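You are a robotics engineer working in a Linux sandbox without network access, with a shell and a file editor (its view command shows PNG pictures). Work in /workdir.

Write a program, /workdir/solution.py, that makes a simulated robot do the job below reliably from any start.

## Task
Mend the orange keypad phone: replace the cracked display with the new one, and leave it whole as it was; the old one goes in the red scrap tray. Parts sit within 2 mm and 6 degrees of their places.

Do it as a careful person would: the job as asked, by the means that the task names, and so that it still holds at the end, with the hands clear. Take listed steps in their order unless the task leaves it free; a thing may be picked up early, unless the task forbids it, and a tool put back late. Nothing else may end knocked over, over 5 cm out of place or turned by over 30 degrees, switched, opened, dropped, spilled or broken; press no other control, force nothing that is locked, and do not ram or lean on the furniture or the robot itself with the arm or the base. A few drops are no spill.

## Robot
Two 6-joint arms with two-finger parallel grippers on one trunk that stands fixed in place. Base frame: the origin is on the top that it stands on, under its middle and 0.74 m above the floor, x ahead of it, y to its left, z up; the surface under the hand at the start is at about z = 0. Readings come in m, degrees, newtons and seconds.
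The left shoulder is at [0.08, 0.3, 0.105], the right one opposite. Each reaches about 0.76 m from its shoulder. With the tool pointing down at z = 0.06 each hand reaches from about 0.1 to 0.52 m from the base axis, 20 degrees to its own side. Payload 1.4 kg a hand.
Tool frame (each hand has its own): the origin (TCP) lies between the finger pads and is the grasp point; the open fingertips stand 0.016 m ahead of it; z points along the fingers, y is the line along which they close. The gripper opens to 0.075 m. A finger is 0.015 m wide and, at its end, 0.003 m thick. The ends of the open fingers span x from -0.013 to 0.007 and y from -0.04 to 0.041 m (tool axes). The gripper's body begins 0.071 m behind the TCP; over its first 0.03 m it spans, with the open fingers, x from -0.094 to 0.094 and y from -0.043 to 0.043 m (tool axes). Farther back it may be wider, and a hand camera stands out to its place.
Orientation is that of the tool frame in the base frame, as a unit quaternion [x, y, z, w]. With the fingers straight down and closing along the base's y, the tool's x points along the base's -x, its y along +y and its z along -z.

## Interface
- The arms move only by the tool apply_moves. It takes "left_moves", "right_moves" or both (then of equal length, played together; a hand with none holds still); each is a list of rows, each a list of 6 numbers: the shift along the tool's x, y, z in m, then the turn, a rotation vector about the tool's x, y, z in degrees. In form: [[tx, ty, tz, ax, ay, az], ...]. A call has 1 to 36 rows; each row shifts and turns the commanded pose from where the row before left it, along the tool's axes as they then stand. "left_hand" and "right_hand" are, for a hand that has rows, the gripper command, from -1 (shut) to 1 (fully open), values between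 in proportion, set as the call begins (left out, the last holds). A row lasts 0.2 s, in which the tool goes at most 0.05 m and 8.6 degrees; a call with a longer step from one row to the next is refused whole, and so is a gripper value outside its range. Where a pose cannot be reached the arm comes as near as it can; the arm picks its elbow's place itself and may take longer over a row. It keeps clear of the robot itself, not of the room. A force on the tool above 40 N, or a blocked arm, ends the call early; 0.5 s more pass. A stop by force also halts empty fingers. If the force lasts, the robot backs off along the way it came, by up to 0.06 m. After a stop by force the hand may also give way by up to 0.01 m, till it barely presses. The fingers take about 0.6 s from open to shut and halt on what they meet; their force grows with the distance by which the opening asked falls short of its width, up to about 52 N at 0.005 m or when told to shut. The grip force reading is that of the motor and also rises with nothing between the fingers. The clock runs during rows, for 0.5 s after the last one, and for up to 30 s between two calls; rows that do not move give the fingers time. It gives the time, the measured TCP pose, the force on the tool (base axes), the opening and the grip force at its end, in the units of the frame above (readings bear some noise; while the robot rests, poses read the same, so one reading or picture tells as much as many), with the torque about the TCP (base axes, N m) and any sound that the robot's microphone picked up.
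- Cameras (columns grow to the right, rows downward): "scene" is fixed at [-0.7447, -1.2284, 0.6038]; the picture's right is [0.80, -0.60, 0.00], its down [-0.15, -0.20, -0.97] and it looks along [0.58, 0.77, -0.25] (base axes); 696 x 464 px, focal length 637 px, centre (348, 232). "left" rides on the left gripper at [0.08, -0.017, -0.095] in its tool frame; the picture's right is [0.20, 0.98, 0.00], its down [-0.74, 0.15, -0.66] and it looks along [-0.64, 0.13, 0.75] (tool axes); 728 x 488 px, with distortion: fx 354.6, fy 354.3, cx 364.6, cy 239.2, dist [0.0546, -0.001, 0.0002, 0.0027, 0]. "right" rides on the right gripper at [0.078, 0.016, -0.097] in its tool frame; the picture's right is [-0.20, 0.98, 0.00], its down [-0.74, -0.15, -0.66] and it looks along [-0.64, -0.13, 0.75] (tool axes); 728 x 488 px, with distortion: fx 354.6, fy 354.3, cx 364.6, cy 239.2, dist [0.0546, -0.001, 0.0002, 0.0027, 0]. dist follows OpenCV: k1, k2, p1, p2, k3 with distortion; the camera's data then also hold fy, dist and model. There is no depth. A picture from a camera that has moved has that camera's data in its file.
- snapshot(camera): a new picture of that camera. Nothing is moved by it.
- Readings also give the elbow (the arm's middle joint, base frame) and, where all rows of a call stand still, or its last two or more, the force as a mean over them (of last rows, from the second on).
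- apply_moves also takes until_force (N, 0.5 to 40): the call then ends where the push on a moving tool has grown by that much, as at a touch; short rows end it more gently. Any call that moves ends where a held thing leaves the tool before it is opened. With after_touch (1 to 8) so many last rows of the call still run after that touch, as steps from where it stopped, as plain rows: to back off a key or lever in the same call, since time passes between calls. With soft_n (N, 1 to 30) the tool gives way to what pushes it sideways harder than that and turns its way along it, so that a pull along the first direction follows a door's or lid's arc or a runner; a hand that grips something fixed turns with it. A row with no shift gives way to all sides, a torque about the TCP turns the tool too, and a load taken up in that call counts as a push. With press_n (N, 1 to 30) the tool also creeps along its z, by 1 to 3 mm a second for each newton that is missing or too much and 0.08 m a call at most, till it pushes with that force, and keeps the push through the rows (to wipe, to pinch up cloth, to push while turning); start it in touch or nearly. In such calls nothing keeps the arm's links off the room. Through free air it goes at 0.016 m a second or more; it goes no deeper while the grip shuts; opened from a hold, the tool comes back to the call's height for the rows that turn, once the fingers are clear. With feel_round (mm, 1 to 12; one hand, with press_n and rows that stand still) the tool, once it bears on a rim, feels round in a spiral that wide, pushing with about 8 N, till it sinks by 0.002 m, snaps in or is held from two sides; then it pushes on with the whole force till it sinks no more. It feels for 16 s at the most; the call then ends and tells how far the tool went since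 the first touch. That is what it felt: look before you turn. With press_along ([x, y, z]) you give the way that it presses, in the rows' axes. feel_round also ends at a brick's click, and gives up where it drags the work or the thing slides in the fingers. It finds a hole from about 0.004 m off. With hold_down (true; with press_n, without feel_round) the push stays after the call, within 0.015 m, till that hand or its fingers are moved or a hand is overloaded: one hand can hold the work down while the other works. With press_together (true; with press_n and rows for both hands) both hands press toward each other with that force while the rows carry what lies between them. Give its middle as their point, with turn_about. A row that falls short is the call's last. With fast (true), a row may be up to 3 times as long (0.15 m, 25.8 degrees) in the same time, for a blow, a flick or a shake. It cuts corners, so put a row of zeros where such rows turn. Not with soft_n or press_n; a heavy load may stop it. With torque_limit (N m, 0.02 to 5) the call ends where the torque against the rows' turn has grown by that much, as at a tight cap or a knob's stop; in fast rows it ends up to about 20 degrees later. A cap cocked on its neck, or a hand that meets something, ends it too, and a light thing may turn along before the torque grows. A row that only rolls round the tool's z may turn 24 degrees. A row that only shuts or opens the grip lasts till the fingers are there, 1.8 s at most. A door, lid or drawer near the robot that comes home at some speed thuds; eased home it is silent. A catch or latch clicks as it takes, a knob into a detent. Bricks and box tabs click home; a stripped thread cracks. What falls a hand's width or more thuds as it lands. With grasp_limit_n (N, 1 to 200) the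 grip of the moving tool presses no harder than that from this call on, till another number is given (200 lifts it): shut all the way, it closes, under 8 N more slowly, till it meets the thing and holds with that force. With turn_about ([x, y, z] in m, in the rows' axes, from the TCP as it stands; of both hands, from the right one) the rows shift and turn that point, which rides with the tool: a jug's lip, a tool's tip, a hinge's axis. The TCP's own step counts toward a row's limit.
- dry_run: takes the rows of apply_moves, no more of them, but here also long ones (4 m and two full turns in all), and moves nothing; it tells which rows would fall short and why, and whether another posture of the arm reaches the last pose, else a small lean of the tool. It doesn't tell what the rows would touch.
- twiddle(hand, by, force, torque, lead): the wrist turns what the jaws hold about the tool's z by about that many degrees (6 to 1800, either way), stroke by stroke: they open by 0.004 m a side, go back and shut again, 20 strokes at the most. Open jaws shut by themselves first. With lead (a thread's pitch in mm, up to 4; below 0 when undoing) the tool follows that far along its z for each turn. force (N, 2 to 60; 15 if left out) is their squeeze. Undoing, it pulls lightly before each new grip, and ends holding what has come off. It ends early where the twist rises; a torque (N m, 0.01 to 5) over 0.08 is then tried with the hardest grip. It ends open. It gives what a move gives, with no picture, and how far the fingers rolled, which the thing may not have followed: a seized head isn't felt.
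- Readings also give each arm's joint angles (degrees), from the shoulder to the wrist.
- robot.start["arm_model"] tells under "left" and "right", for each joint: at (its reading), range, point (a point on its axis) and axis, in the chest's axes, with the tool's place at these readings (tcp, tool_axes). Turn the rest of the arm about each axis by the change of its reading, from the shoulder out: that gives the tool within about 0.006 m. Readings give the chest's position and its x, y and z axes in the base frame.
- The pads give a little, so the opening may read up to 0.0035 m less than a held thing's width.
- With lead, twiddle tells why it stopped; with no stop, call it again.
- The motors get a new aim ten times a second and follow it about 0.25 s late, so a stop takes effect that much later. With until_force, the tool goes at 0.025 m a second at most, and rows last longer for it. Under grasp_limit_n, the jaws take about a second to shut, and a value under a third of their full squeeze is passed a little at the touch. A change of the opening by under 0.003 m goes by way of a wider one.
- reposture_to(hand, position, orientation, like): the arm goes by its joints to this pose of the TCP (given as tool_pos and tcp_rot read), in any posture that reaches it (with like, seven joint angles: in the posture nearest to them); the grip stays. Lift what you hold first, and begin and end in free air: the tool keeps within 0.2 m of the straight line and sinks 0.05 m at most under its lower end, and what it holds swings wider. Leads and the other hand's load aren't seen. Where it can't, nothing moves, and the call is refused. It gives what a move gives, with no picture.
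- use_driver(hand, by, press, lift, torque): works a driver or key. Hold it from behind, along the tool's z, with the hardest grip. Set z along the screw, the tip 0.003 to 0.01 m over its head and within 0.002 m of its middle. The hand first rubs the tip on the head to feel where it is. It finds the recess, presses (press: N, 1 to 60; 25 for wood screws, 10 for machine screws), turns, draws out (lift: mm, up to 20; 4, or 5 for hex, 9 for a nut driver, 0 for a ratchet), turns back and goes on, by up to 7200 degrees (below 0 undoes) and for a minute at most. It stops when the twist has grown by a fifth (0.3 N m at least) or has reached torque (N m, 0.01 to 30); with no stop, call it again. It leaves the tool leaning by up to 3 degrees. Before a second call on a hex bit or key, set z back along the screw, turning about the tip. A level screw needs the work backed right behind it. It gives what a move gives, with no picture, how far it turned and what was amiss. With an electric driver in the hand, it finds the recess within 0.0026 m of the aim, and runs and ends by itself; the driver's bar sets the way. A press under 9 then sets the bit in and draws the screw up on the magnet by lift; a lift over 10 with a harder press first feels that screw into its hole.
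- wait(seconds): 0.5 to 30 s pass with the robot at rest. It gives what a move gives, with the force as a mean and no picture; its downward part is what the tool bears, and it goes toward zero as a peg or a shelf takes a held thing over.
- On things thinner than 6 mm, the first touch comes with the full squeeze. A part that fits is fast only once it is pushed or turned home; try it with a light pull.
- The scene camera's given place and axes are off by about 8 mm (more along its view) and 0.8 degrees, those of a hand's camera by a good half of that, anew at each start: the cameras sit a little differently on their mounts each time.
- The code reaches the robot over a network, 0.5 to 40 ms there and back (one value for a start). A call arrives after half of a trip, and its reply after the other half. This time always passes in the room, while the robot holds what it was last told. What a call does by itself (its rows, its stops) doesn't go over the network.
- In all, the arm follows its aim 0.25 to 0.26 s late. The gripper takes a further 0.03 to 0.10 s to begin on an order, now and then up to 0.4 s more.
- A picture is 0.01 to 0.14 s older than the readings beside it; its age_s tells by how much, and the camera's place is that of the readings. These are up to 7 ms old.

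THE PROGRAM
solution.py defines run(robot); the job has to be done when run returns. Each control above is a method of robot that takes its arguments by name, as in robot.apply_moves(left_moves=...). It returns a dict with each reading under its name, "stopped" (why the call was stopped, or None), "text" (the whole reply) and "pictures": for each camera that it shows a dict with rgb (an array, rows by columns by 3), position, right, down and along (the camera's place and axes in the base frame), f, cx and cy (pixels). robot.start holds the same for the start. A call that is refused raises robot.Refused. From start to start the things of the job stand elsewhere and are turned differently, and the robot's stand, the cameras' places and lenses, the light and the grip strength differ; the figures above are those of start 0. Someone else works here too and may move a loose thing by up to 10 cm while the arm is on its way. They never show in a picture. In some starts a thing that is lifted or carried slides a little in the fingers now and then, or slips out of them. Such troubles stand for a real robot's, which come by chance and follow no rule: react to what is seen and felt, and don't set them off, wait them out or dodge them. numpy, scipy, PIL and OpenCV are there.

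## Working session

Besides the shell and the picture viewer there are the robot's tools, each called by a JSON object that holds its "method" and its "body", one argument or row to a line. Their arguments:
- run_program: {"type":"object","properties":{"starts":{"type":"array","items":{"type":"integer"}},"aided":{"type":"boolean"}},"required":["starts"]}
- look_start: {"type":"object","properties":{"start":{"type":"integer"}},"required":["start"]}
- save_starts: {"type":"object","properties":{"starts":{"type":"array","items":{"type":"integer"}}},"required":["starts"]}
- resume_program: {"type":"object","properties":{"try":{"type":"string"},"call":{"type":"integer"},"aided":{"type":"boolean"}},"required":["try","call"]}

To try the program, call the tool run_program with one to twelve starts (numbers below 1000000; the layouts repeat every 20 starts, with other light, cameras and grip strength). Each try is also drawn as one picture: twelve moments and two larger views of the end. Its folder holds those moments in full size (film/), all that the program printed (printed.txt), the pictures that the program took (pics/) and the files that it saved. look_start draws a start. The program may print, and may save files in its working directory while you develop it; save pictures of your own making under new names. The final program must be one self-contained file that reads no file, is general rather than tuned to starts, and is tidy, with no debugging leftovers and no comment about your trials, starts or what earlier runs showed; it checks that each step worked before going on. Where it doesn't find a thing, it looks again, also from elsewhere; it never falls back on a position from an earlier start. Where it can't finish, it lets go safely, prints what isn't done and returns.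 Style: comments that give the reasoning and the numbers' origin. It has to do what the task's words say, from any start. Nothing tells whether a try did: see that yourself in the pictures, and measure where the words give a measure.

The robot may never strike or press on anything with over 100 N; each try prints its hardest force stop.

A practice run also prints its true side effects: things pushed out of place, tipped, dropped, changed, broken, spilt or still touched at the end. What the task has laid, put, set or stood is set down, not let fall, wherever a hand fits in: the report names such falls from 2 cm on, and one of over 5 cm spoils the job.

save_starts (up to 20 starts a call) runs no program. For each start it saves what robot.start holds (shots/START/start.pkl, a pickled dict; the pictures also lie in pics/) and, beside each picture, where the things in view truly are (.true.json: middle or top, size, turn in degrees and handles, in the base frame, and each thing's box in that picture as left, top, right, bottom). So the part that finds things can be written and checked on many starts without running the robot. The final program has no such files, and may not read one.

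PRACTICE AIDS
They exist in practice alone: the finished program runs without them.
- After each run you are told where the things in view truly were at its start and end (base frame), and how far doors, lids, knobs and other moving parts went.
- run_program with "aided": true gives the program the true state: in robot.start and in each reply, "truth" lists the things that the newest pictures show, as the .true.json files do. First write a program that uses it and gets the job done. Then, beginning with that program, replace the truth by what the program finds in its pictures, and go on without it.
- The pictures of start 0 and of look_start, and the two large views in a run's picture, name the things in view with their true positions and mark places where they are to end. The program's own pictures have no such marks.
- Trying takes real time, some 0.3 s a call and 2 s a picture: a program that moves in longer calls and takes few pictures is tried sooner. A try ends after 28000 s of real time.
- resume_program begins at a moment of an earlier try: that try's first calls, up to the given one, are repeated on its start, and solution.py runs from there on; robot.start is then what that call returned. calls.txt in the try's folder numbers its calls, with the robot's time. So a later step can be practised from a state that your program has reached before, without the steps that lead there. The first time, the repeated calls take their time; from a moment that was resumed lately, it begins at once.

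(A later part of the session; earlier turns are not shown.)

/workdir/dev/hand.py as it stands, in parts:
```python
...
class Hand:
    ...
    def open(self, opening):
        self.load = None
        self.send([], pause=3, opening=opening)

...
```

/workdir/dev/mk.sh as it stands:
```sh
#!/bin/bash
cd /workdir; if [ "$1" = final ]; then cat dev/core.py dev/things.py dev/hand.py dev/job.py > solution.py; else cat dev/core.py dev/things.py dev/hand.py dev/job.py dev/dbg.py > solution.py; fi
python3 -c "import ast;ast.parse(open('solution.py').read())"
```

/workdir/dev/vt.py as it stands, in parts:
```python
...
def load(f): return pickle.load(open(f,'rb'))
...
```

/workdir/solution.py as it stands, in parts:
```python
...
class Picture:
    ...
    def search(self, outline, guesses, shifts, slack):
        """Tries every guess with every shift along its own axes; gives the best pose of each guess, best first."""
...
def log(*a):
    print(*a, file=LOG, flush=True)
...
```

{"method": "run_program", "body": {
  "starts": [3,6,9,12,15,18]
}}

```text
start 3: the program ran to its end; ended at 325 s after 281 calls; force stops 0; side effects: none; picture: runs/045_start3/film.png
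truly, at the start (base frame, m): new display middle [0.149, 0.2, 0.016], turned -99.0 degrees; white key mat middle [0.234, 0.288, 0.038], turned -90.0 degrees; green keypad phone body middle [0.258, 0.288, 0.031], turned -90.0 degrees; orange front cover middle [0.258, 0.288, 0.036], turned -90.0 degrees; cracked display middle [0.282, 0.288, 0.036], turned -90.0 degrees; scrap tray top [0.328, 0.138, 0.004], turned -90.0 degrees; keypad phone leaflet middle [0.529, 0.296, 0.133], turned -83.0 degrees; phone rebuild leaflet middle [0.527, -0.252, 0.133], turned -90.0 degrees; stripped grey chassis middle [0.273, -0.252, 0.027], turned -90.0 degrees; red scrap tray middle [0.328, 0.138, 0.01], turned -90.0 degrees; grey parts board middle [0.273, -0.417, 0.009], turned -90.0 degrees; beige parts board middle [0.258, 0.448, 0.007], turned -90.0 degrees; slim black battery middle [0.197, -0.417, 0.017], turned 0.0 degrees; white parts board middle [0.273, -0.087, 0.007], turned -90.0 degrees; square camera module middle [0.259, -0.079, 0.018], turned -90.0 degrees; teal logic board middle [0.313, -0.041, 0.016], turned -90.0 degrees
truly, at the end (base frame, m): new display middle [0.282, 0.288, 0.036], turned -90.0 degrees; white key mat middle [0.234, 0.288, 0.038], turned -90.0 degrees; green keypad phone body middle [0.258, 0.288, 0.031], turned -90.0 degrees; steel display retainer middle [0.279, 0.288, 0.037], turned -90.0 degrees; orange front cover middle [0.258, 0.288, 0.036], turned -90.0 degrees; cracked display middle [0.329, 0.137, 0.006], turned -90.0 degrees; scrap tray top [0.328, 0.138, 0.004], turned -90.0 degrees; phone rebuild leaflet middle [0.527, -0.252, 0.133], turned -90.0 degrees; stripped grey chassis middle [0.273, -0.252, 0.027], turned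 -90.0 degrees; black spares board middle [0.149, 0.2, 0.007], turned -99.0 degrees; beige parts board middle [0.258, 0.448, 0.007], turned -90.0 degrees; red scrap tray middle [0.328, 0.138, 0.01], turned -90.0 degrees; grey parts board middle [0.273, -0.417, 0.009], turned -90.0 degrees; slim black battery middle [0.197, -0.417, 0.017], turned 0.0 degrees; keypad phone leaflet middle [0.529, 0.296, 0.133], turned -83.0 degrees; white parts board middle [0.273, -0.087, 0.007], turned -90.0 degrees
hug; trying again
Done: the phone has its new display, and the cracked one lies in the scrap tray.

start 6: the program ran to its end; ended at 515 s after 424 calls; force stops 0; side effects: none; picture: runs/045_start6/film.png
truly, at the start (base frame, m): new display middle [0.248, 0.011, 0.016], turned -69.0 degrees; white key mat middle [0.284, 0.188, 0.038], turned -90.0 degrees; steel display retainer middle [0.329, 0.188, 0.037], turned -90.0 degrees; orange front cover middle [0.308, 0.188, 0.036], turned -90.0 degrees; cracked display middle [0.332, 0.188, 0.036], turned -90.0 degrees; scrap tray top [0.378, 0.038, 0.004], turned -90.0 degrees; silver shield cover middle [0.379, -0.221, 0.013], turned -90.0 degrees; stripped grey chassis middle [0.323, -0.352, 0.027], turned -90.0 degrees; beige parts board middle [0.308, 0.348, 0.007], turned -90.0 degrees; round gold buzzer motor middle [0.309, -0.227, 0.016], turned -90.0 degrees; white parts board middle [0.323, -0.187, 0.007], turned -90.0 degrees; square camera module middle [0.309, -0.179, 0.018], turned -90.0 degrees; phone rebuild leaflet middle [0.577, -0.352, 0.133], turned -90.0 degrees; teal logic board middle [0.363, -0.141, 0.016], turned -90.0 degrees; black ringer speaker middle [0.263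, -0.209, 0.016], turned -90.0 degrees; blue earphone socket middle [0.309, -0.131, 0.017], turned -90.0 degrees
truly, at the end (base frame, m): new display middle [0.332, 0.188, 0.036], turned -90.0 degrees; white key mat middle [0.284, 0.188, 0.038], turned -90.0 degrees; steel display retainer middle [0.329, 0.188, 0.037], turned -90.0 degrees; orange front cover middle [0.308, 0.188, 0.036], turned -90.0 degrees; cracked display middle [0.38, 0.035, 0.006], turned -91.0 degrees; scrap tray top [0.378, 0.038, 0.004], turned -90.0 degrees; stripped grey chassis middle [0.323, -0.352, 0.027], turned -90.0 degrees; silver shield cover middle [0.379, -0.221, 0.013], turned -90.0 degrees; round gold buzzer motor middle [0.309, -0.227, 0.016], turned -90.0 degrees; white parts board middle [0.323, -0.187, 0.007], turned -90.0 degrees; square camera module middle [0.309, -0.179, 0.018], turned -90.0 degrees; phone rebuild leaflet middle [0.577, -0.352, 0.133], turned -90.0 degrees; teal logic board middle [0.363, -0.141, 0.016], turned -90.0 degrees; beige parts board middle [0.308, 0.348, 0.007], turned -90.0 degrees; black ringer speaker middle [0.263, -0.209, 0.016], turned -90.0 degrees; red scrap tray middle [0.378, 0.038, 0.01], turned -90.0 degrees
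hug; trying again
the key mat does not go into its seat; trying again
Done: the phone has its new display, and the cracked one lies in the scrap tray.

start 9: the program ran to its end; ended at 410 s after 358 calls; force stops 0; side effects: none; picture: runs/045_start9/film.png
truly, at the start (base frame, m): new display middle [0.262, 0.059, 0.016], turned -115.0 degrees; white key mat middle [0.284, 0.238, 0.038], turned -90.0 degrees; green keypad phone body middle [0.308, 0.238, 0.031], turned -90.0 degrees; orange front cover middle [0.308, 0.238, 0.036], turned -90.0 degrees; cracked display middle [0.332, 0.238, 0.036], turned -90.0 degrees; scrap tray top [0.378, 0.088, 0.004], turned -90.0 degrees; stripped grey chassis middle [0.323, -0.302, 0.027], turned -90.0 degrees; keypad phone leaflet middle [0.56, 0.252, 0.133], turned -94.0 degrees; silver shield cover middle [0.379, -0.171, 0.013], turned -90.0 degrees; phone rebuild leaflet middle [0.577, -0.302, 0.133], turned -90.0 degrees; beige parts board middle [0.308, 0.398, 0.007], turned -90.0 degrees; white parts board middle [0.323, -0.137, 0.007], turned -90.0 degrees; grey parts board middle [0.323, -0.467, 0.009], turned -90.0 degrees; teal logic board middle [0.363, -0.091, 0.016], turned -90.0 degrees; red scrap tray middle [0.378, 0.088, 0.01], turned -90.0 degrees; blue earphone socket middle [0.309, -0.081, 0.017], turned -90.0 degrees
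truly, at the end (base frame, m): new display middle [0.332, 0.238, 0.036], turned -90.0 degrees; white key mat middle [0.284, 0.238, 0.038], turned -89.0 degrees; green keypad phone body middle [0.308, 0.238, 0.031], turned -90.0 degrees; steel display retainer middle [0.329, 0.238, 0.037], turned -90.0 degrees; orange front cover middle [0.308, 0.238, 0.036], turned -90.0 degrees; cracked display middle [0.379, 0.087, 0.006], turned -90.0 degrees; scrap tray top [0.378, 0.088, 0.004], turned -90.0 degrees; stripped grey chassis middle [0.323, -0.302, 0.027], turned -90.0 degrees; silver shield cover middle [0.379, -0.171, 0.013], turned -90.0 degrees; phone rebuild leaflet middle [0.577, -0.302, 0.133], turned -90.0 degrees; beige parts board middle [0.308, 0.398, 0.007], turned -90.0 degrees; red scrap tray middle [0.378, 0.088, 0.01], turned -90.0 degrees; white parts board middle [0.323, -0.137, 0.007], turned -90.0 degrees; black spares board middle [0.262, 0.059, 0.007], turned -115.0 degrees; grey parts board middle [0.323, -0.467, 0.009], turned -90.0 degrees; teal logic board middle [0.363, -0.091, 0.016], turned -90.0 degrees
hug; trying again
Done: the phone has its new display, and the cracked one lies in the scrap tray.

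start 12: the program ran to its end; ended at 375 s after 333 calls; force stops 0; side effects: none; picture: runs/045_start12/film.png
truly, at the start (base frame, m): new display middle [0.257, 0.083, 0.016], turned -63.0 degrees; white key mat middle [0.284, 0.188, 0.038], turned -90.0 degrees; green keypad phone body middle [0.308, 0.188, 0.031], turned -90.0 degrees; orange front cover middle [0.308, 0.188, 0.036], turned -90.0 degrees; cracked display middle [0.332, 0.188, 0.036], turned -90.0 degrees; scrap tray top [0.378, 0.038, 0.004], turned -90.0 degrees; stripped grey chassis middle [0.323, -0.352, 0.027], turned -90.0 degrees; silver shield cover middle [0.379, -0.221, 0.013], turned -90.0 degrees; beige parts board middle [0.308, 0.348, 0.007], turned -90.0 degrees; round gold buzzer motor middle [0.309, -0.227, 0.016], turned -90.0 degrees; white parts board middle [0.323, -0.187, 0.007], turned -90.0 degrees; phone rebuild leaflet middle [0.577, -0.352, 0.133], turned -90.0 degrees; teal logic board middle [0.363, -0.141, 0.016], turned -90.0 degrees; keypad phone leaflet middle [0.589, 0.188, 0.133], turned -93.0 degrees; grey parts board middle [0.323, -0.517, 0.009], turned -90.0 degrees; black spares board middle [0.257, 0.083, 0.007], turned -63.0 degrees
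truly, at the end (base frame, m): new display middle [0.332, 0.188, 0.036], turned -90.0 degrees; white key mat middle [0.284, 0.188, 0.038], turned -90.0 degrees; green keypad phone body middle [0.308, 0.188, 0.031], turned -90.0 degrees; steel display retainer middle [0.329, 0.188, 0.037], turned -90.0 degrees; orange front cover middle [0.308, 0.188, 0.036], turned -90.0 degrees; cracked display middle [0.379, 0.038, 0.006], turned -90.0 degrees; scrap tray top [0.378, 0.038, 0.004], turned -90.0 degrees; stripped grey chassis middle [0.323, -0.352, 0.027], turned -90.0 degrees; silver shield cover middle [0.379, -0.221, 0.013], turned -90.0 degrees; round gold buzzer motor middle [0.309, -0.227, 0.016], turned -90.0 degrees; black spares board middle [0.257, 0.083, 0.007], turned -63.0 degrees; white parts board middle [0.323, -0.187, 0.007], turned -90.0 degrees; phone rebuild leaflet middle [0.577, -0.352, 0.133], turned -90.0 degrees; teal logic board middle [0.363, -0.141, 0.016], turned -90.0 degrees; beige parts board middle [0.308, 0.348, 0.007], turned -90.0 degrees; red scrap tray middle [0.378, 0.038, 0.01], turned -90.0 degrees
hug; trying again
Done: the phone has its new display, and the cracked one lies in the scrap tray.

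start 15: the program ran to its end; ended at 345 s after 288 calls; force stops 0; side effects: none; picture: runs/045_start15/film.png
truly, at the start (base frame, m): new display middle [0.225, 0.126, 0.016], turned -81.0 degrees; white key mat middle [0.284, 0.238, 0.038], turned -90.0 degrees; green keypad phone body middle [0.308, 0.238, 0.031], turned -90.0 degrees; steel display retainer middle [0.329, 0.238, 0.037], turned -90.0 degrees; orange front cover middle [0.308, 0.238, 0.036], turned -90.0 degrees; cracked display middle [0.332, 0.238, 0.036], turned -90.0 degrees; scrap tray top [0.378, 0.088, 0.004], turned -90.0 degrees; stripped grey chassis middle [0.323, -0.302, 0.027], turned -90.0 degrees; silver shield cover middle [0.379, -0.171, 0.013], turned -90.0 degrees; beige parts board middle [0.308, 0.398, 0.007], turned -90.0 degrees; phone rebuild leaflet middle [0.577, -0.302, 0.133], turned -90.0 degrees; keypad phone leaflet middle [0.598, 0.22, 0.133], turned -84.0 degrees; white parts board middle [0.323, -0.137, 0.007], turned -90.0 degrees; grey parts board middle [0.323, -0.467, 0.009], turned -90.0 degrees; teal logic board middle [0.363, -0.091, 0.016], turned -90.0 degrees; red scrap tray middle [0.378, 0.088, 0.01], turned -90.0 degrees
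truly, at the end (base frame, m): new display middle [0.332, 0.238, 0.036], turned -90.0 degrees; white key mat middle [0.284, 0.238, 0.038], turned -90.0 degrees; green keypad phone body middle [0.308, 0.238, 0.031], turned -90.0 degrees; steel display retainer middle [0.329, 0.238, 0.037], turned -90.0 degrees; orange front cover middle [0.308, 0.238, 0.036], turned -90.0 degrees; cracked display middle [0.379, 0.088, 0.006], turned -90.0 degrees; scrap tray top [0.378, 0.088, 0.004], turned -90.0 degrees; stripped grey chassis middle [0.323, -0.302, 0.027], turned -90.0 degrees; silver shield cover middle [0.379, -0.171, 0.013], turned -90.0 degrees; phone rebuild leaflet middle [0.577, -0.302, 0.133], turned -90.0 degrees; black spares board middle [0.225, 0.126, 0.007], turned -81.0 degrees; beige parts board middle [0.308, 0.398, 0.007], turned -90.0 degrees; red scrap tray middle [0.378, 0.088, 0.01], turned -90.0 degrees; white parts board middle [0.323, -0.137, 0.007], turned -90.0 degrees; grey parts board middle [0.323, -0.467, 0.009], turned -90.0 degrees; teal logic board middle [0.363, -0.091, 0.016], turned -90.0 degrees
hug; trying again
Done: the phone has its new display, and the cracked one lies in the scrap tray.

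start 18: the program ran to its end; ended at 1197 s after 1195 calls; force stops 0; side effects: none; picture: runs/045_start18/film.png
truly, at the start (base frame, m): new display middle [0.188, 0.247, 0.016], turned -98.0 degrees; white key mat middle [0.284, 0.338, 0.038], turned -90.0 degrees; green keypad phone body middle [0.308, 0.338, 0.031], turned -90.0 degrees; steel display retainer middle [0.329, 0.338, 0.037], turned -90.0 degrees; orange front cover middle [0.308, 0.338, 0.036], turned -90.0 degrees; cracked display middle [0.332, 0.338, 0.036], turned -90.0 degrees; scrap tray top [0.363, 0.241, 0.004], turned -179.0 degrees; red scrap tray middle [0.363, 0.241, 0.01], turned -179.0 degrees; keypad phone leaflet middle [0.552, 0.306, 0.133], turned -94.0 degrees; stripped grey chassis middle [0.323, -0.202, 0.027], turned -90.0 degrees; grey parts board middle [0.323, -0.367, 0.009], turned -90.0 degrees; slim black battery middle [0.247, -0.367, 0.017], turned 0.0 degrees; phone rebuild leaflet middle [0.577, -0.202, 0.133], turned -90.0 degrees; black spares board middle [0.188, 0.247, 0.007], turned -98.0 degrees; beige parts board middle [0.308, 0.498, 0.007], turned -90.0 degrees; silver shield cover middle [0.379, -0.071, 0.013], turned -90.0 degrees
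truly, at the end (base frame, m): new display middle [0.322, 0.284, 0.015], turned -90.0 degrees; white key mat middle [0.343, 0.454, 0.018], turned -90.0 degrees; green keypad phone body middle [0.308, 0.338, 0.031], turned -90.0 degrees; steel display retainer middle [0.352, 0.506, 0.009], turned -90.0 degrees; orange front cover middle [0.289, 0.554, 0.011], turned -90.0 degrees; cracked display middle [0.361, 0.254, 0.006], turned -83.0 degrees; scrap tray top [0.353, 0.253, 0.004], turned 180.0 degrees; red scrap tray middle [0.353, 0.253, 0.01], turned 180.0 degrees; stripped grey chassis middle [0.323, -0.202, 0.027], turned -90.0 degrees; grey parts board middle [0.323, -0.367, 0.009], turned -90.0 degrees; black spares board middle [0.188, 0.247, 0.007], turned -98.0 degrees; slim black battery middle [0.247, -0.367, 0.017], turned 0.0 degrees; phone rebuild leaflet middle [0.577, -0.202, 0.133], turned -90.0 degrees; keypad phone leaflet middle [0.552, 0.306, 0.133], turned -94.0 degrees; beige parts board middle [0.308, 0.498, 0.007], turned -90.0 degrees; silver shield cover middle [0.379, -0.071, 0.013], turned -90.0 degrees
hug; trying again
the fingers shut to 44 mm, not on the new display; trying again
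the fingers shut to 44 mm, not on the new display; trying again
the new display is no longer between the fingers; trying again
the fingers shut to 44 mm, not on the new display; trying again
the fingers shut to 44 mm, not on the new display; trying again
the fingers do not get down beside the new display; trying again
the fingers do not get down beside the new display; trying again
Not done: new display to the orange phone, retainer to the orange phone, key mat to the orange phone, front cover to the orange phone
```

```bash
cd /workdir && for s in 3 6 9 12 15; do echo == $s; awk '/^HUG/{f=1} f' runs/045_start$s/log.txt | grep -v "phone 0\|phone 1" | head -$([ $s = 6 ] && echo 75 || echo 22) | cut -c1-150; done
```

```text
== 3
HUG key mat [ 41.8 -61.5   9.9   0.2  -0.3   7.3]
let_go t=237 real=373 c205
TROUBLE hug | t 241.0 stopped None heard None hand [ 40.3 -61.5  46.1   0.2   0.4   7.3]
free_hand t=241 real=377 c208
bring t=242 real=378 c209 key mat parts board
  p43 measure key mat 0.97/0.66 guess [ 41.8 -61.5   9.9   7.3] [ 42.2 -60.2   4.4   6.3  -0.4   6.1] hand [-0.3  4.  46.  -6.2  1.   1.3]
  p43 measure key mat 0.97/0.66 guess [  42.2  -60.2    4.4 -173.7] [  42.2  -60.     4.4    0.6   15.6 -172.1] hand [   0.1   -7.    45.7    1.9   15
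bring t=244 real=382 c213 retainer orange phone
  p44 measure retainer 0.93/0.82 guess [24.2 -0.1 34.6  0.1] [24.   0.4 34.6  0.   0.2  0.1] hand [ 2.9 -0.8 16.4  0.1 -0.3  0.2]
  p44 measure retainer 0.78/0.70 guess [  24.     0.4   34.6 -179.9] None hand None
  misfit retainer 0.06 0.05 [-0.1 -0.1  0.2 -0.   0.3  0.1] 1 FREE
bring t=247 real=386 c216 key mat orange phone
  p45 measure key mat 0.95/0.60 guess [ 42.  -60.4   4.3   5.9] [ 41.7 -61.5   4.3  10.   -0.2   6.8] hand [  0.5  10.   48.  -10.1   0.3  -1. ]
  p45 measure key mat 0.94/0.60 guess [  41.7  -61.5    4.3 -172.6] [  41.6  -61.4    4.5    0.1   17.1 -172.1] hand [ -0.6 -11.1  47.5  -0.5 -17.9 17
  misfit key mat 68.48 -27.40 [ 65.8 -61.5 -30.7  10.   -0.2   6.8] 1 FREE
pick t=250 real=390 c219 key mat
  p46 measure key mat 0.99/0.64 guess [ 41.7 -61.5   4.3   6.8] [ 42.  -59.9   4.1  11.3  -1.3   7.1] hand [ 0.  -2.1  1.2 -1.6  0.9 -0.3]
  p47 measure key mat 1.00/0.68 guess [ 42.  -59.9   4.1   7.1] [ 41.8 -61.1   4.   11.5  -1.5   7. ] hand [-0.1  0.3  0.1 -0.7  0.3  0. ]
  shut 34.7
  p48 held 0.98/0.49 [-0.6 -0.   0.9  1.3  0.9 -0.2]
insert t=261 real=408 c230 key mat
  p49 held 0.96/0.48 [-0.3  0.   0.5  1.6  0.6 -0.2]
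== 6
HUG retainer [ 36.3 -61.9   9.6  -0.    0.4  -2.6]
let_go t=210 real=342 c175
TROUBLE hug | t 214.0 stopped None heard None hand [ 36.6 -62.   48.7  -0.    0.4  -3. ]
free_hand t=214 real=346 c178
bring t=215 real=346 c179 retainer parts board
  p38 measure retainer 1.00/0.89 guess [ 36.3 -61.9   9.6  -2.6] [ 37.7 -62.7  -0.3   0.2   0.1  -2.9] hand [-0.3 -0.1 50.7 -0.1  0.1  0.4]
  p38 measure retainer 0.80/0.70 guess [ 37.7 -62.7  -0.3 177.1] [ 33.7 -62.5  -0.3   1.3  -0.4 177.1] hand [  -3.     0.    50.7   -0.9    0.2 -179.6
bring t=217 real=351 c183 new display orange phone
  p39 measure new display 1.00/1.00 guess [24.3  0.1 34.4 -0.1] [24.1  0.  34.7  0.4 -0.2 -0.1] hand [-0.2 -0.7 15.4 -0.2  0.6  0.2]
  p39 measure new display 0.68/0.68 guess [ 24.1   0.   34.7 179.8] None hand None
  misfit new display 0.32 -0.11 [ 0.3  0.2 -0.2  0.2 -0.2 -0.1] 0 FREE
bring t=220 real=356 c186 retainer orange phone
  p40 measure retainer 1.00/0.89 guess [ 37.4 -62.8  -0.3  -3. ] [ 37.6 -62.9  -0.9   0.2   0.   -2.9] hand [ 0.1 -0.4 52.4 -0.5 -0.2 -0.2]
  p40 measure retainer 0.81/0.72 guess [ 37.6 -62.9  -0.9 177.1] [ 33.7 -62.7  -0.8   1.3  -0.4 177.1] hand [ -3.3   0.4  52.4   1.6  -0.8 179.8]
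  misfit retainer 64.31 -34.81 [ 13.3 -62.9 -35.3   0.2   0.   -2.9] 0 FREE
pick t=223 real=360 c189 retainer
  p41 measure retainer 1.00/0.89 guess [ 37.6 -62.9  -0.9  -2.9] [ 36.8 -61.8  -1.8   0.2  -0.2  -2.8] hand [ 2.  -1.7  7.6 -1.  -1.3 -0.1]
  p42 measure retainer 1.00/0.89 guess [ 36.8 -61.8  -1.8  -2.8] [ 37.  -61.2  -1.7   0.2  -0.2  -2.6] hand [ 7.1 -1.3  7.6 -1.  -1.1 -0.2]
  p43 measure retainer 1.00/0.89 guess [ 37.  -61.2  -1.7  -2.6] [ 36.  -62.9  -1.5   0.1  -0.1  -2.9] hand [-5.5  1.3  7.5 -0.8 -1.4  0.3]
  p44 measure retainer 0.83/0.65 guess [ 36.  -62.9  -1.5  -2.9] [ 36.7 -63.9   0.5  -0.1   0.2  -2.8] hand [-0.8  1.3 -0.2  0.  -0.6 89.8]
  p45 measure retainer 0.81/0.64 guess [ 36.7 -63.9   0.5  -2.8] [ 37.3 -63.5   0.6  -0.3   0.3  -2.8] hand [-1.  -0.3  1.6 -0.  -0.2 89.8]
  shut 45.5
  p46 held 0.94/0.58 [  1.4   0.4  -2.8   0.4  -0.4 -90. ]
set_down t=286 real=431 c252 parts board
  p47 held 0.90/0.56 [  1.7   0.4  -3.2   0.6  -0.6 -90.2]
  p47 measure parts board 1.00/0.45 guess [  1.6 160.3   0.5  -0.4] [  1.4 161.4   0.8   0.7  -0.4  -0.1] hand [20.5  1.6 50.4 -0.5  1.5 89.7]
  p47 measure parts board 1.00/0.21 guess [  1.4 161.4   0.8 179.9] [  1.4 160.5   0.8  -0.5  -1.1 179.9] hand [-20.4  -2.5  50.5   1.4   0.5 -90.3]
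let_go t=296 real=451 c259
  p48 measure retainer 1.00/0.89 guess [ 50.8 167.2   5.6  -0.1] [ 51.7 167.8   5.7   0.7  -0.3   0.1] hand [ 0.8  0.1 45.  -0.7  0.2 -0.2]
  p48 measure retainer 0.79/0.70 guess [  51.7  167.8    5.7 -179.9] [  47.8  167.8    5.7   -0.5    1.5 -179.8] hand [ -4.2  -0.3  45.1   0.7  -1.4 1
  misfit retainer 167.68 -28.77 [ 27.4 167.8 -28.7   0.7  -0.3   0.1] 0 FREE
pick t=306 real=464 c266 retainer
  p49 measure retainer 0.99/0.88 guess [ 51.7 167.8   5.7   0.1] [ 50.7 167.2   6.    0.7  -0.2   0.1] hand [ 1.   0.3  2.1 -0.3 -0.2 -0.1]
  shut 38.5
  p50 held 0.97/0.68 [-0.9  0.1 -0.7  0.3  0.2  0.1]
insert t=315 real=477 c275 retainer
  p51 held 0.99/0.69 [-1.   0.1 -0.4  0.   0.2  0.3]
  heard snap
  p52 held 1.00/0.70 [-0.7  0.3 -0.7  0.  -0.2  0.3]
  misfit retainer 0.27 -0.01 [ 0.3  0.2 -0.5  0.2 -0.5  0.1] 1 IN
let_go t=329 real=499 c283
  p53 measure retainer 1.00/0.75 guess [24.5  0.1 34.4  0.1] [25.2  1.5 34.4 -0.3 -0.6 -0.1] hand [-0.7 -2.  15.8  0.4  0.8  0. ]
  p53 measure retainer 0.74/0.66 guess [ 25.2   1.5  34.4 179.9] [ 30.6   1.5  34.5  -2.8   1.2 179.6] hand [   5.8    2.1   15.9    3.2   -1.3 -179.6
  misfit retainer 0.66 -0.26 [ 0.6  0.3 -1.  -0.3 -0.7 -0.3] 1 FREE
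bring t=335 real=506 c290 key mat orange phone
  p54 measure key mat 1.00/0.63 guess [ 37.8 115.6  13.9  -1.2] [ 36.4 116.5  14.1   0.3   0.2  -0. ] hand [-0.   1.1 36.5 -0.2 -0.3 -1.3]
  p54 measure key mat 1.00/0.63 guess [ 36.4 116.5  14.1 180. ] [  36.4  116.5   14.1   -0.4    0.5 -180. ] hand [  0.   -1.2  36.5   0.5  -0.4 178.7]
  misfit key mat 116.76 -20.57 [ 60.5 116.5 -20.9   0.3   0.2  -0. ] 1 FREE
pick t=338 real=510 c293 key mat
  p55 measure key mat 0.98/0.62 guess [ 36.4 116.5  14.1  -0. ] [ 35.5 115.6  14.4   0.3  -0.8  -0.3] hand [ 1.7  1.6  0.  -0.2  0.9  0.1]
  shut 34.8
  p56 held 0.63/0.31 [-1.3 -0.1  0.2  0.4  1.1 -0.3]
insert t=347 real=521 c302 key mat
  p57 held 0.67/0.33 [-1.  -0.2  1.6  1.8 -2.2 -1.2]
  p58 held 0.91/0.46 [-1.7 -0.2  2.5  3.3 -0.6 -2. ]
  misfit key mat 4.89 3.04 [ 1.1  4.6  2.   2.4  0.9 -0.6] 1 IN
  p59 held 0.91/0.46 [-1.9 -0.1  2.7  4.3 -0.6 -1.7]
  p60 held 0.90/0.46 [-1.7  0.   2.4  5.3 -0.4 -1.3]
  misfit key mat 5.43 1.86 [2.1 5.1 1.3 1.8 0.1 0.6] 1 IN
  p61 held 0.82/0.41 [-1.8  0.   2.6  5.8 -0.8 -0.9]
  p62 held 0.98/0.49 [-1.7  0.1  2.4  6.4 -0.5 -0.7]
  misfit key mat 5.15 2.21 [ 1.2  4.9  1.7  1.7 -0.1  0.4] 1 IN
  p63 held 0.95/0.48 [-1.8  0.1  2.6  6.7 -0.7 -0.5]
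  p64 held 0.98/0.49 [-1.6  0.2  2.3  6.9 -0.8 -0.4]
  misfit key mat 5.97 1.57 [ 1.4  5.8  1.   1.4 -0.6  0.1] 1 IN
  p65 held 0.86/0.43 [-1.7  0.2  2.5  7.1 -0.7 -0.4]
  p66 held 0.98/0.49 [-1.6  0.2  2.3  7.2 -0.8 -0.3]
  misfit key mat 6.10 1.57 [ 1.4  5.9  1.   1.5 -0.4  0.2] 1 IN
  p67 held 0.93/0.43 [-1.8  0.2  2.5  7.2 -0.8 -0.3]
  p68 held 0.93/0.43 [-1.5  0.2  2.2  7.3 -0.8 -0.3]
  misfit key mat 5.53 2.37 [ 2.1  5.4  1.7  1.3 -0.9  0.1] 1 IN
  p69 held 0.94/0.43 [-1.8  0.2  2.5  7.3 -0.7 -0.3]
TROUBLE the key mat does not go into its seat | t 418.4 stopped None heard None hand [-23.    4.1  42.9  -5.7   0.3   0.3]
free_hand t=418 real=611 c343
set_down t=418 real=611 c343 parts board
== 9
HUG retainer [15.6 62.  10.6  0.1  0.  -1.6]
let_go t=215 real=363 c183
TROUBLE hug | t 218.9 stopped None heard None hand [16.1 62.2 46.3  0.  -0.5 -1.2]
free_hand t=219 real=367 c186
bring t=220 real=368 c187 retainer parts board
  p38 measure retainer 0.96/0.85 guess [15.6 62.  10.6 -1.6] [15.5 63.1  2.   4.4 -0.3 -2.2] hand [-0.3  2.7 49.4 -4.3  0.3  0.8]
  p38 measure retainer 0.77/0.68 guess [ 15.5  63.1   2.  177.7] [ 20.6  63.    2.   -0.8  -9.5 177.8] hand [   5.3   -4.2   49.4    0.7    9.5 -179.2
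bring t=222 real=373 c191 new display orange phone
  p39 measure new display 1.00/1.00 guess [24.2  0.2 34.8  0. ] [23.7 -0.7 34.4 -0.1  0.1 -0.3] hand [ 0.1  1.3 17.6  0.1 -0.1  0.2]
  p39 measure new display 0.68/0.68 guess [ 23.7  -0.7  34.4 179.7] None hand None
  misfit new display 0.23 0.35 [ 0.1  0.2  0.4 -0.1  0.2  0. ] 0 FREE
bring t=225 real=379 c194 retainer orange phone
  p40 measure retainer 1.00/0.89 guess [15.6 62.9  1.9 -2.1] [15.6 64.9  2.7  7.4 -0.3 -1.6] hand [-0.2  1.  48.6 -7.2  0.2 -0.2]
  p40 measure retainer 0.78/0.69 guess [ 15.6  64.9   2.7 178. ] [ 20.6  64.8   2.8  -0.7 -12.7 178. ] hand [  5.1  -1.6  48.5  -0.7 -12.6 179.2]
  misfit retainer 65.65 -28.82 [ -8.7  64.9 -31.8   7.4  -0.3  -1.6] 0 FREE
pick t=228 real=383 c197 retainer
  p41 measure retainer 1.00/0.89 guess [15.6 64.9  2.7 -1.6] [16.7 65.1  2.7  8.9 -0.3 -1.3] hand [-1.1  0.2  7.1 -2.  -0.2 -0.1]
  p42 measure retainer 1.00/0.89 guess [16.7 65.1  2.7 -1.3] [16.5 65.1  2.6  9.4 -0.3 -1.3] hand [ 8.   0.7  8.  -1.  -1.6  0.3]
  p43 measure retainer 0.98/0.87 guess [16.5 65.1  2.6 -1.3] [16.9 65.4  2.7  9.4 -0.3 -1.3] hand [-7.2 -0.6  7.8 -1.5 -0.6  0.1]
  p44 measure retainer 0.92/0.73 guess [16.9 65.4  2.7 -1.3] [17.6 63.6  2.8  9.1 -0.5 -1.2] hand [-0.6  0.7  2.1  0.1 -0.2 90.1]
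  shut 45.4
  p45 held 0.94/0.59 [  0.3   0.4  -2.4   0.3   0.1 -90.7]
== 12
HUG retainer [21.9 62.5 10.4 -0.1  0.   0.7]
let_go t=185 real=305 c163
TROUBLE hug | t 189.1 stopped None heard None hand [19.8 62.9 47.4  0.7  0.2  0.6]
free_hand t=189 real=309 c166
bring t=190 real=310 c167 retainer parts board
  p34 measure retainer 0.95/0.84 guess [21.9 62.5 10.4  0.7] [21.5 64.2  3.2  4.1  0.2  0.2] hand [-0.6  2.2 47.9 -4.  -0.   0.6]
  p34 measure retainer 0.80/0.70 guess [  21.5   64.2    3.2 -179.7] [  26.8   64.4    2.8   -0.6    9.5 -179.2] hand [   6.1   -3.8   48.2   -0.3    
bring t=192 real=313 c171 new display orange phone
  p35 measure new display 0.99/0.99 guess [24.2  0.2 34.7  0. ] [24.   0.2 34.6  0.1 -0.   0.2] hand [-0.6  3.2 17.3 -0.1 -0.  -0.1]
  p35 measure new display 0.69/0.69 guess [  24.     0.2   34.6 -179.8] None hand None
  misfit new display 0.54 -0.29 [ 0.2  0.2  0.3  0.1 -0.1  0.1] 0 FREE
bring t=195 real=318 c174 retainer orange phone
  p36 measure retainer 1.00/0.89 guess [21.4 64.2  3.1  0.3] [21.5 64.4  3.4  7.3  0.3  0.3] hand [-1.2  7.1 46.5 -7.1 -0.1  0.1]
  p36 measure retainer 0.77/0.68 guess [  21.5   64.4    3.4 -179.4] [  26.7   64.5    3.2   -0.9   12.7 -179. ] hand [  6.6  -7.8  46.5   0.5 -12.5 1
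  misfit retainer 64.70 -29.14 [ -2.8  64.4 -31.    7.3   0.3   0.3] 0 FREE
pick t=197 real=322 c177 retainer
  p37 measure retainer 1.00/0.89 guess [21.5 64.4  3.4  0.3] [21.9 63.3  3.1  8.9 -0.1  0.4] hand [ 0.1  2.3  6.9 -1.9 -0.5 -0. ]
  p38 measure retainer 1.00/0.89 guess [21.9 63.3  3.1  0.4] [21.9 64.3  3.1  9.2 -0.2  0.6] hand [ 7.4 -0.2  8.1 -0.9 -0.9 -0.1]
  p39 measure retainer 1.00/0.89 guess [21.9 64.3  3.1  0.6] [22.4 64.7  3.   9.2 -0.3  0.7] hand [-7.2  0.3  8.  -0.4 -0.6 -0.2]
  p40 measure retainer 0.83/0.66 guess [22.4 64.7  3.   0.7] [23.6 64.2  3.2  8.6 -0.3  0.7] hand [-1.5  1.4  1.4  0.3 -0.8 90.1]
  shut 45.3
  p41 held 0.92/0.58 [ -0.4   0.3  -2.3   0.    0.2 -90.1]
== 15
HUG key mat [ 19.4 -60.4  10.5   0.1  -0.    3.9]
let_go t=261 real=423 c215
TROUBLE hug | t 265.0 stopped None heard None hand [ 18.9 -59.6  46.9  -1.5   0.9   5.3]
free_hand t=265 real=427 c218
bring t=266 real=428 c219 key mat parts board
  p47 measure key mat 0.85/0.58 guess [ 19.4 -60.4  10.5   3.9] [ 20.3 -59.9   3.4   7.3  -0.7   4.5] hand [-0.6  5.8 46.  -7.5  1.3 -0.4]
  p47 measure key mat 0.95/0.61 guess [  20.3  -59.9    3.4 -175.2] [  20.1  -59.8    3.8    0.8   16.4 -173.8] hand [  0.4  -8.3  45.2  -1.9 -17.1 17
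bring t=268 real=433 c223 retainer orange phone
  p48 measure retainer 0.99/0.88 guess [24.5  0.1 34.  -0.3] [24.7  0.6 34.   0.2 -0.3 -0.2] hand [-2.4 -0.6 16.5  0.   0.6  0. ]
  p48 measure retainer 0.85/0.75 guess [ 24.7   0.6  34.  179.8] [ 30.2   0.6  34.3  -3.2   0.4 179.4] hand [   7.4    0.7   16.5    3.6   -0.7 -179.5
  misfit retainer 0.21 0.05 [ 0.2  0.1 -0.5  0.2 -0.2 -0.3] 1 FREE
bring t=271 real=438 c226 key mat orange phone
  p49 measure key mat 0.95/0.61 guess [ 19.8 -60.3   3.5   4.3] [ 19.8 -60.6   3.6  10.9  -0.5   5.3] hand [ -0.1  10.4  47.2 -10.9   0.9  -1.2]
  p49 measure key mat 0.96/0.61 guess [  19.8  -60.6    3.6 -173.9] [  19.8  -60.6    3.7    0.9   17.9 -173.7] hand [ -0.  -11.1  47.1  -1.6 -18.3 17
  misfit key mat 62.80 -27.63 [ 43.8 -60.6 -31.3  10.9  -0.5   5.3] 1 FREE
pick t=274 real=443 c229 key mat
  p50 measure key mat 1.00/0.65 guess [ 19.8 -60.6   3.6   5.3] [ 19.5 -58.7   4.1  11.5  -1.1   5.4] hand [ 0.5 -2.2  0.4 -0.7  0.4 -0.2]
  p51 measure key mat 1.00/0.68 guess [ 19.5 -58.7   4.1   5.4] [ 19.4 -59.7   3.8  11.7  -1.3   5.1] hand [ 0.5  0.9  0.1 -0.3  0.3 -0.1]
  shut 34.9
  p52 held 1.00/0.51 [-0.8  0.   0.8  1.3  0.9 -0.4]
insert t=287 real=464 c242 key mat
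  p53 held 0.83/0.42 [-0.9 -0.   0.9  1.6  1.1 -0.3]
```

```bash
cd /workdir && cat dev/off.py | head -40; python3 - <<'EOF'
import pickle,cv2,numpy as np
def im(d,n,roi,s=1.6):
    p=pickle.load(open(f'{d}/p{n:03d}.pkl','rb')); i=cv2.imdecode(p['png'],1)[roi[1]:roi[3],roi[0]:roi[2]]
    i=cv2.resize(i,None,fx=s,fy=s,interpolation=cv2.INTER_CUBIC); cv2.putText(i,str(n),(4,16),0,0.6,(0,255,255),2); return i
roi=(240,90,490,290)
a=[im('runs/045_start6',n,roi) for n in (55,56,57,58,59,60,64,69)]
cv2.imwrite('v/m.jpg',np.vstack([np.hstack(a[:4]),np.hstack(a[4:])]),[1,90])
EOF
awk '/^HUG/{f=1} f' runs/045_start18/log.txt | grep -v "phone 0\|phone 1" | head -22 | cut -c1-150
```

```text
# offline access to dbg pickles
exec(open('/workdir/dev/core.py').read()); exec(open('/workdir/dev/things.py').read()); exec(open('/workdir/dev/hand.py').read()); exec(open('/workdir/dev/job.py').read()); exec(open('/workdir/dev/vt.py').read())
TH={t.name:t for t in (COVER,MAT,RETAINER,OLD,NEW,PHONE,TRAY,BOARD)}
def rd(run): return glob.glob('/workdir/runs/%s*'%run)[0]
def get(run,n,hide=True):
    d=load(rd(run)+'/p%03d.pkl'%n); d['pic']['rgb']=cv2.imdecode(d['png'],1)[...,::-1]; P=Picture(d['pic']); d['world']=d['eye']@inv(d['at'])
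    if hide:
        P.hide(d['eye'],[(np.array(s)+[0,d['w']/2,0])*[1,k,1] for s in FINGER_SOLIDS for k in (-1,1)])
        if d['load']: P.hide(d['eye']@d['held'],TH[d['load']].solids)
    return P,d
def show(run,ns,cols=3,s=0.75,roi=None):
    ims=[]
    for n in ns:
        r=run
        if isinstance(n,tuple): r,n=n
        P,d=get(r,n); im=draw(P,[],s,roi); cv2.putText(im,'%s p%d'%(r,n),(4,14),0,0.5,(0,255,255),1); ims.append(im)
    cv2.imwrite('/workdir/v/m.jpg',grid(ims,cols),[1,88])
import re,types
class FakeJob(Job):
    def __init__(s,d):
        s.d=d; s.where={TH[k]:v.copy() for k,v in d['where'].items()}; s.fitted={TH[k] for k in d['fitted']}
        s.hand=types.SimpleNamespace(load=TH.get(d['load']),eye=d['eye'],held=d['held']); s.seen=None; s.ready=True
    def world(s): return s.d['world']
    def learn(s,grip,lasting=True): s.seen=s.hand.eye@inv(grip)
def logs(*runs): return sorted(sum([glob.glob('/workdir/runs/%s_*/log.txt'%r) for r in runs],[]))
def pmap(f,xs):
    import multiprocessing as mp
    cv2.setNumThreads(1)
    with mp.get_context('fork').Pool() as p: return p.map(f,xs)
HUG new display [ 24.3 -59.4  18.8  -0.6  -1.1   3. ]
let_go t=188 real=298 c162
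TROUBLE hug | t 192.0 stopped None heard None hand [ 21.4 -57.8  31.3  -0.9  -1.1   2.9]
free_hand t=192 real=302 c165
bring t=193 real=303 c166 new display orange phone
  p33 measure new display 0.89/0.89 guess [ 24.3 -59.4  18.8   3. ] [ 23.1 -65.   14.7  36.2   0.4   0.9] hand [  1.2  25.5  25.5 -36.1   0.5   1.9]
  p33 measure new display 0.69/0.69 guess [  23.1  -65.    14.7 -170.3] None hand None
  misfit new display 68.70 -8.93 [ -0.9 -65.  -19.8  36.2   0.4   0.9] 0 FREE
pick t=196 real=310 c171 new display
  p34 measure new display 0.83/0.83 guess [ 23.1 -65.   14.7   0.9] [ 21.8 -63.3  13.9  36.3   0.7   1.3] hand [ 1.6 -0.   3.2 -0.6 -0.7 -0.2]
  p35 measure new display 0.83/0.83 guess [ 21.8 -63.3  13.9   1.3] [ 21.2 -62.1  13.8  36.3   0.7   0.9] hand [ 1.   0.9  2.4 -0.6 -1.3  0.7]
  p36 measure new display 0.84/0.84 guess [ 21.2 -62.1  13.8   0.9] [ 20.9 -61.3  13.8  36.3   0.6   0.7] hand [ 1.   1.   2.5 -0.2 -1.3  0.7]
  p37 measure new display 0.83/0.83 guess [ 20.9 -61.3  13.8   0.7] [ 20.4 -60.6  13.9  36.2   0.5   0.4] hand [ 0.5  1.5  2.4  0.1 -1.1  0.7]
  p38 measure new display 0.86/0.86 guess [ 20.4 -60.6  13.9   0.4] [ 20.9 -59.7  14.1  36.7   0.4   0.4] hand [ 5.1  1.4  2.5  0.3  0.7 -1.4]
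  p39 measure new display 0.87/0.87 guess [ 20.9 -59.7  14.1   0.4] [ 21.4 -59.1  14.2  36.7   0.3   0.4] hand [ 5.2  1.5  2.9  0.8  1.6 -1.9]
  p40 measure new display 0.86/0.86 guess [ 21.4 -59.1  14.2   0.4] [ 21.8 -58.8  14.1  36.7   0.3   0.3] hand [ 5.2  1.6  3.   0.8  1.7 -1.8]
  p41 measure new display 0.85/0.85 guess [ 21.8 -58.8  14.1   0.3] [ 22.2 -58.7  13.9  36.8   0.3   0.2] hand [ 5.4  1.8  2.9  0.9  2.  -1.8]
  p42 measure new display 0.83/0.83 guess [ 22.2 -58.7  13.9   0.2] [ 21.4 -57.2  13.9  36.5   0.3  -0. ] hand [-4.9  0.1  3.1 -0.3 -1.1  0.2]
  p43 measure new display 0.84/0.84 guess [ 21.4 -57.2  13.9  -0. ] [ 20.9 -56.3  13.9  36.4   0.3  -0.4] hand [-5.3  1.2  2.4  0.  -1.3  0.5]
  p44 measure new display 0.84/0.84 guess [ 20.9 -56.3  13.9  -0.4] [ 20.3 -55.7  14.   36.5   0.1  -0.7] hand [-5.4  1.2  2.5  0.1 -1.   0.5]
  p45 measure new display 0.84/0.84 guess [ 20.3 -55.7  14.   -0.7] [ 20.  -55.2  13.8  36.5   0.1  -0.9] hand [-5.4  1.3  2.6  0.4 -1.   0.5]
  p46 measure new display 0.96/0.96 guess [ 20.  -55.2  13.8  -0.9] [ 21.8 -56.1  13.1  36.   -0.4  -1.4] hand [-1.4  0.8  0.7  1.2  0.3 90.1]
```

View /workdir/v/m.jpg

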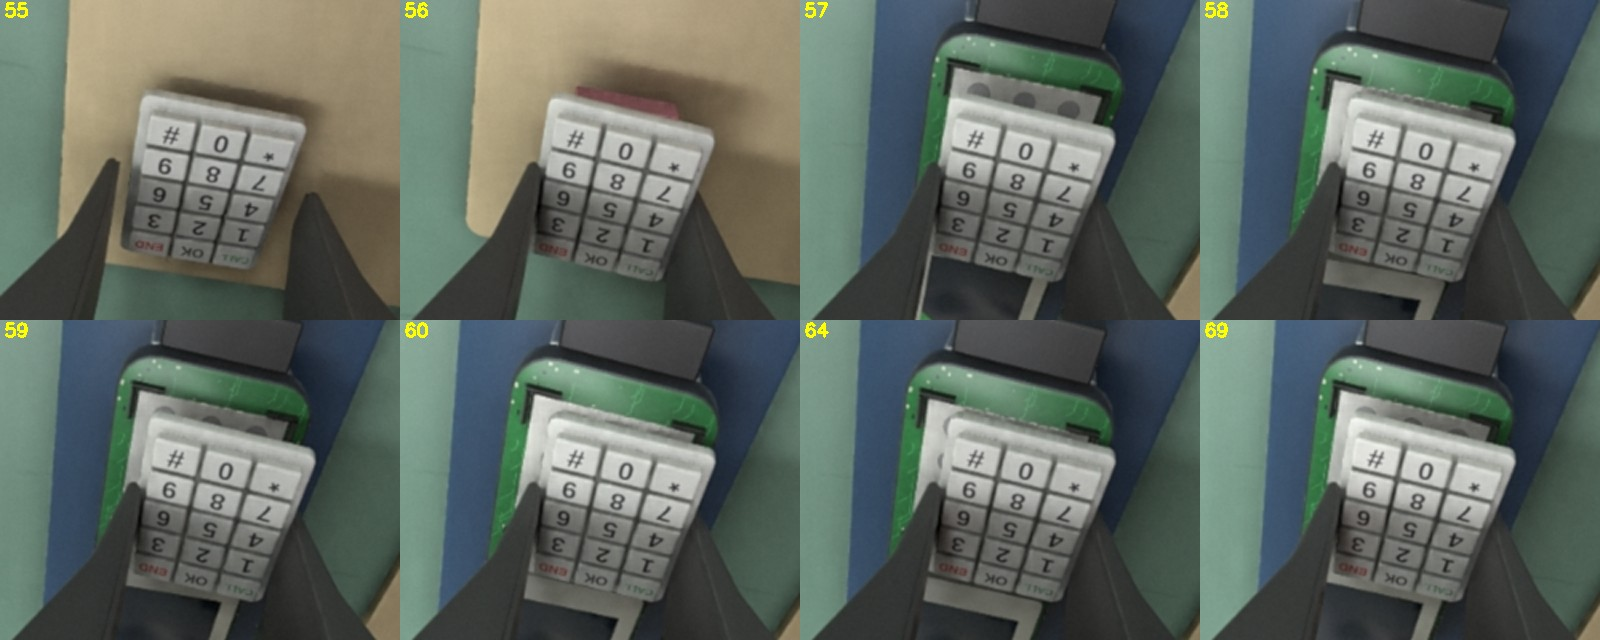

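```bash
cd /workdir && dev/mk.sh && python3 - <<'EOF'
import glob,re,numpy as np,collections
rows=collections.defaultdict(list); att=collections.defaultdict(list)
for f in sorted(sum([glob.glob('/workdir/runs/%s_*/log.txt'%r) for r in ('033','034','035','036','037','038','040','041','043','045')],[])):
    L=open(f).read().split('\n'); part=None; hand=None; n=0; ins=None
    for i,l in enumerate(L):
        m=re.match(r'(pick|insert|let_go|set_down|free_hand) t=\S+ real=\S+ c\d+ ?(.*)',l)
        if m:
            if ins: att[ins].append((n,f.split('/')[-2])); ins=None
            if m[1]=='pick': part=m[2]
            if m[1]=='insert': ins=m[2]; n=0
        if l.endswith('IN'): n+=1
        if l.startswith('  shut'):
            try:
                h=np.array(re.search(r'hand \[(.*)\]',L[i-1])[1].split(),float)
                k=next(x for x in L[i+1:i+4] if 'held' in x)
                rows[part].append((float(re.search(r'held (\S+)/',k)[1]),h,np.array(re.search(r'\[(.*)\]',k)[1].split(),float),f.split('/')[-2],float(l.split()[1])))
            except Exception as e: pass
np.set_printoptions(precision=1,suppress=True)
for p,r in rows.items():
    s=np.array([x[0] for x in r]); print(p,len(r),'share pct',np.percentile(s,[0,5,25,50])*100,'roll sd %.1f max %.1f'%(np.std([x[2][3] for x in r]),max(abs(x[2][3]) for x in r)))
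    for x in r:
        if x[0]<0.8 or abs(x[2][3])>2.5: print('    ',x)
for p,a in att.items(): print(p,collections.Counter(x[0] for x in a),[x for x in a if x[0]>1])
EOF
```

```text
front cover 96 share pct [70.  79.8 88.  93.5] roll sd 0.3 max 1.1
     (0.71, array([  -1.2,   -0.6,    2.4,    0.6,    0.6, -179.7]), array([ -1.3,  -0.1,  -2.2,  -0.5,  -0.9, 179.6]), '034_start1', 48.5)
     (0.77, array([   0.1,    0.1,    1.4,   -0.8,    0.8, -179.9]), array([ -0.1,  -0.1,  -1. ,   1.1,  -1.1, 179.7]), '034_start1', 48.5)
     (0.7, array([  -0.4,   -0.8,    2. ,    0.3,    0.9, -180. ]), array([ -0.5,  -0.1,  -1.7,  -0.1,  -1.4, 179.9]), '038_start1', 48.5)
     (0.77, array([  0.7,   0.2,   1.2,   0.7,  -0.8, 179.8]), array([  0.3,  -0.1,  -0.6,   0.9,  -1.1, 179.9]), '038_start1', 48.5)
     (0.79, array([ 0. ,  1.2,  1.7, -0.3,  0.2,  0.2]), array([-0.1,  0.1, -1.4,  0.3, -0.1,  0. ]), '043_start7710', 48.4)
key mat 103 share pct [63. 83. 92. 96.] roll sd 0.8 max 2.0
     (0.76, array([-1.1,  0.8,  0.9,  0.2,  0.9,  0.5]), array([ 0.7, -0.4,  0.8,  1.6, -1.2, -1.5]), '034_start1', 34.8)
     (0.79, array([ 0.3,  1. ,  0.5, -0. ,  0.5,  0. ]), array([-0.4, -0.3,  2.7,  1.8, -0.8, -1.4]), '045_start15', 34.7)
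     (0.63, array([ 1.7,  1.6,  0. , -0.2,  0.9,  0.1]), array([-1.3, -0.1,  0.2,  0.4,  1.1, -0.3]), '045_start6', 34.8)
retainer 114 share pct [65. 87. 95. 97.] roll sd 0.4 max 1.1
     (0.71, array([-0.1, -0.1,  1.3, -1.1, -0.5, -0.3]), array([-0.3, -0.4,  0. ,  0.9,  0.7, -0.1]), '036_start5', 40.8)
     (0.65, array([ -0. ,  -0.4,   1.9,  -0.1,   0.2, 179.8]), array([  0.3,  -0. ,  -1.3,   0.9,   0.5, 179.8]), '036_start5', 38.8)
     (0.73, array([ 7.4,  0.8,  1.3, -0. , -0.1,  0.3]), array([-8. , -0.5, -0.4, -0.3,  1.2, -0.3]), '036_start5', 40.6)
     (0.78, array([  0.5,  -0.2,   1.9,   0.2,  -0.1, 179.9]), array([   1.2,    0.2,   -0.3,    1.1,   -1.2, -179.1]), '037_start3', 38.9)
cracked display 48 share pct [85.  88.  91.8 97. ] roll sd 0.2 max 0.5
new display 56 share pct [83.  85.5 90.  91. ] roll sd 0.5 max 1.5
new display Counter({1: 48, 0: 1}) []
retainer Counter({1: 44, 0: 2, 2: 1, 3: 1}) [(2, '036_start13'), (3, '036_start5')]
key mat Counter({1: 42, 0: 2, 2: 1, 6: 1}) [(2, '035_start3909'), (6, '045_start6')]
front cover Counter({1: 42}) []
```

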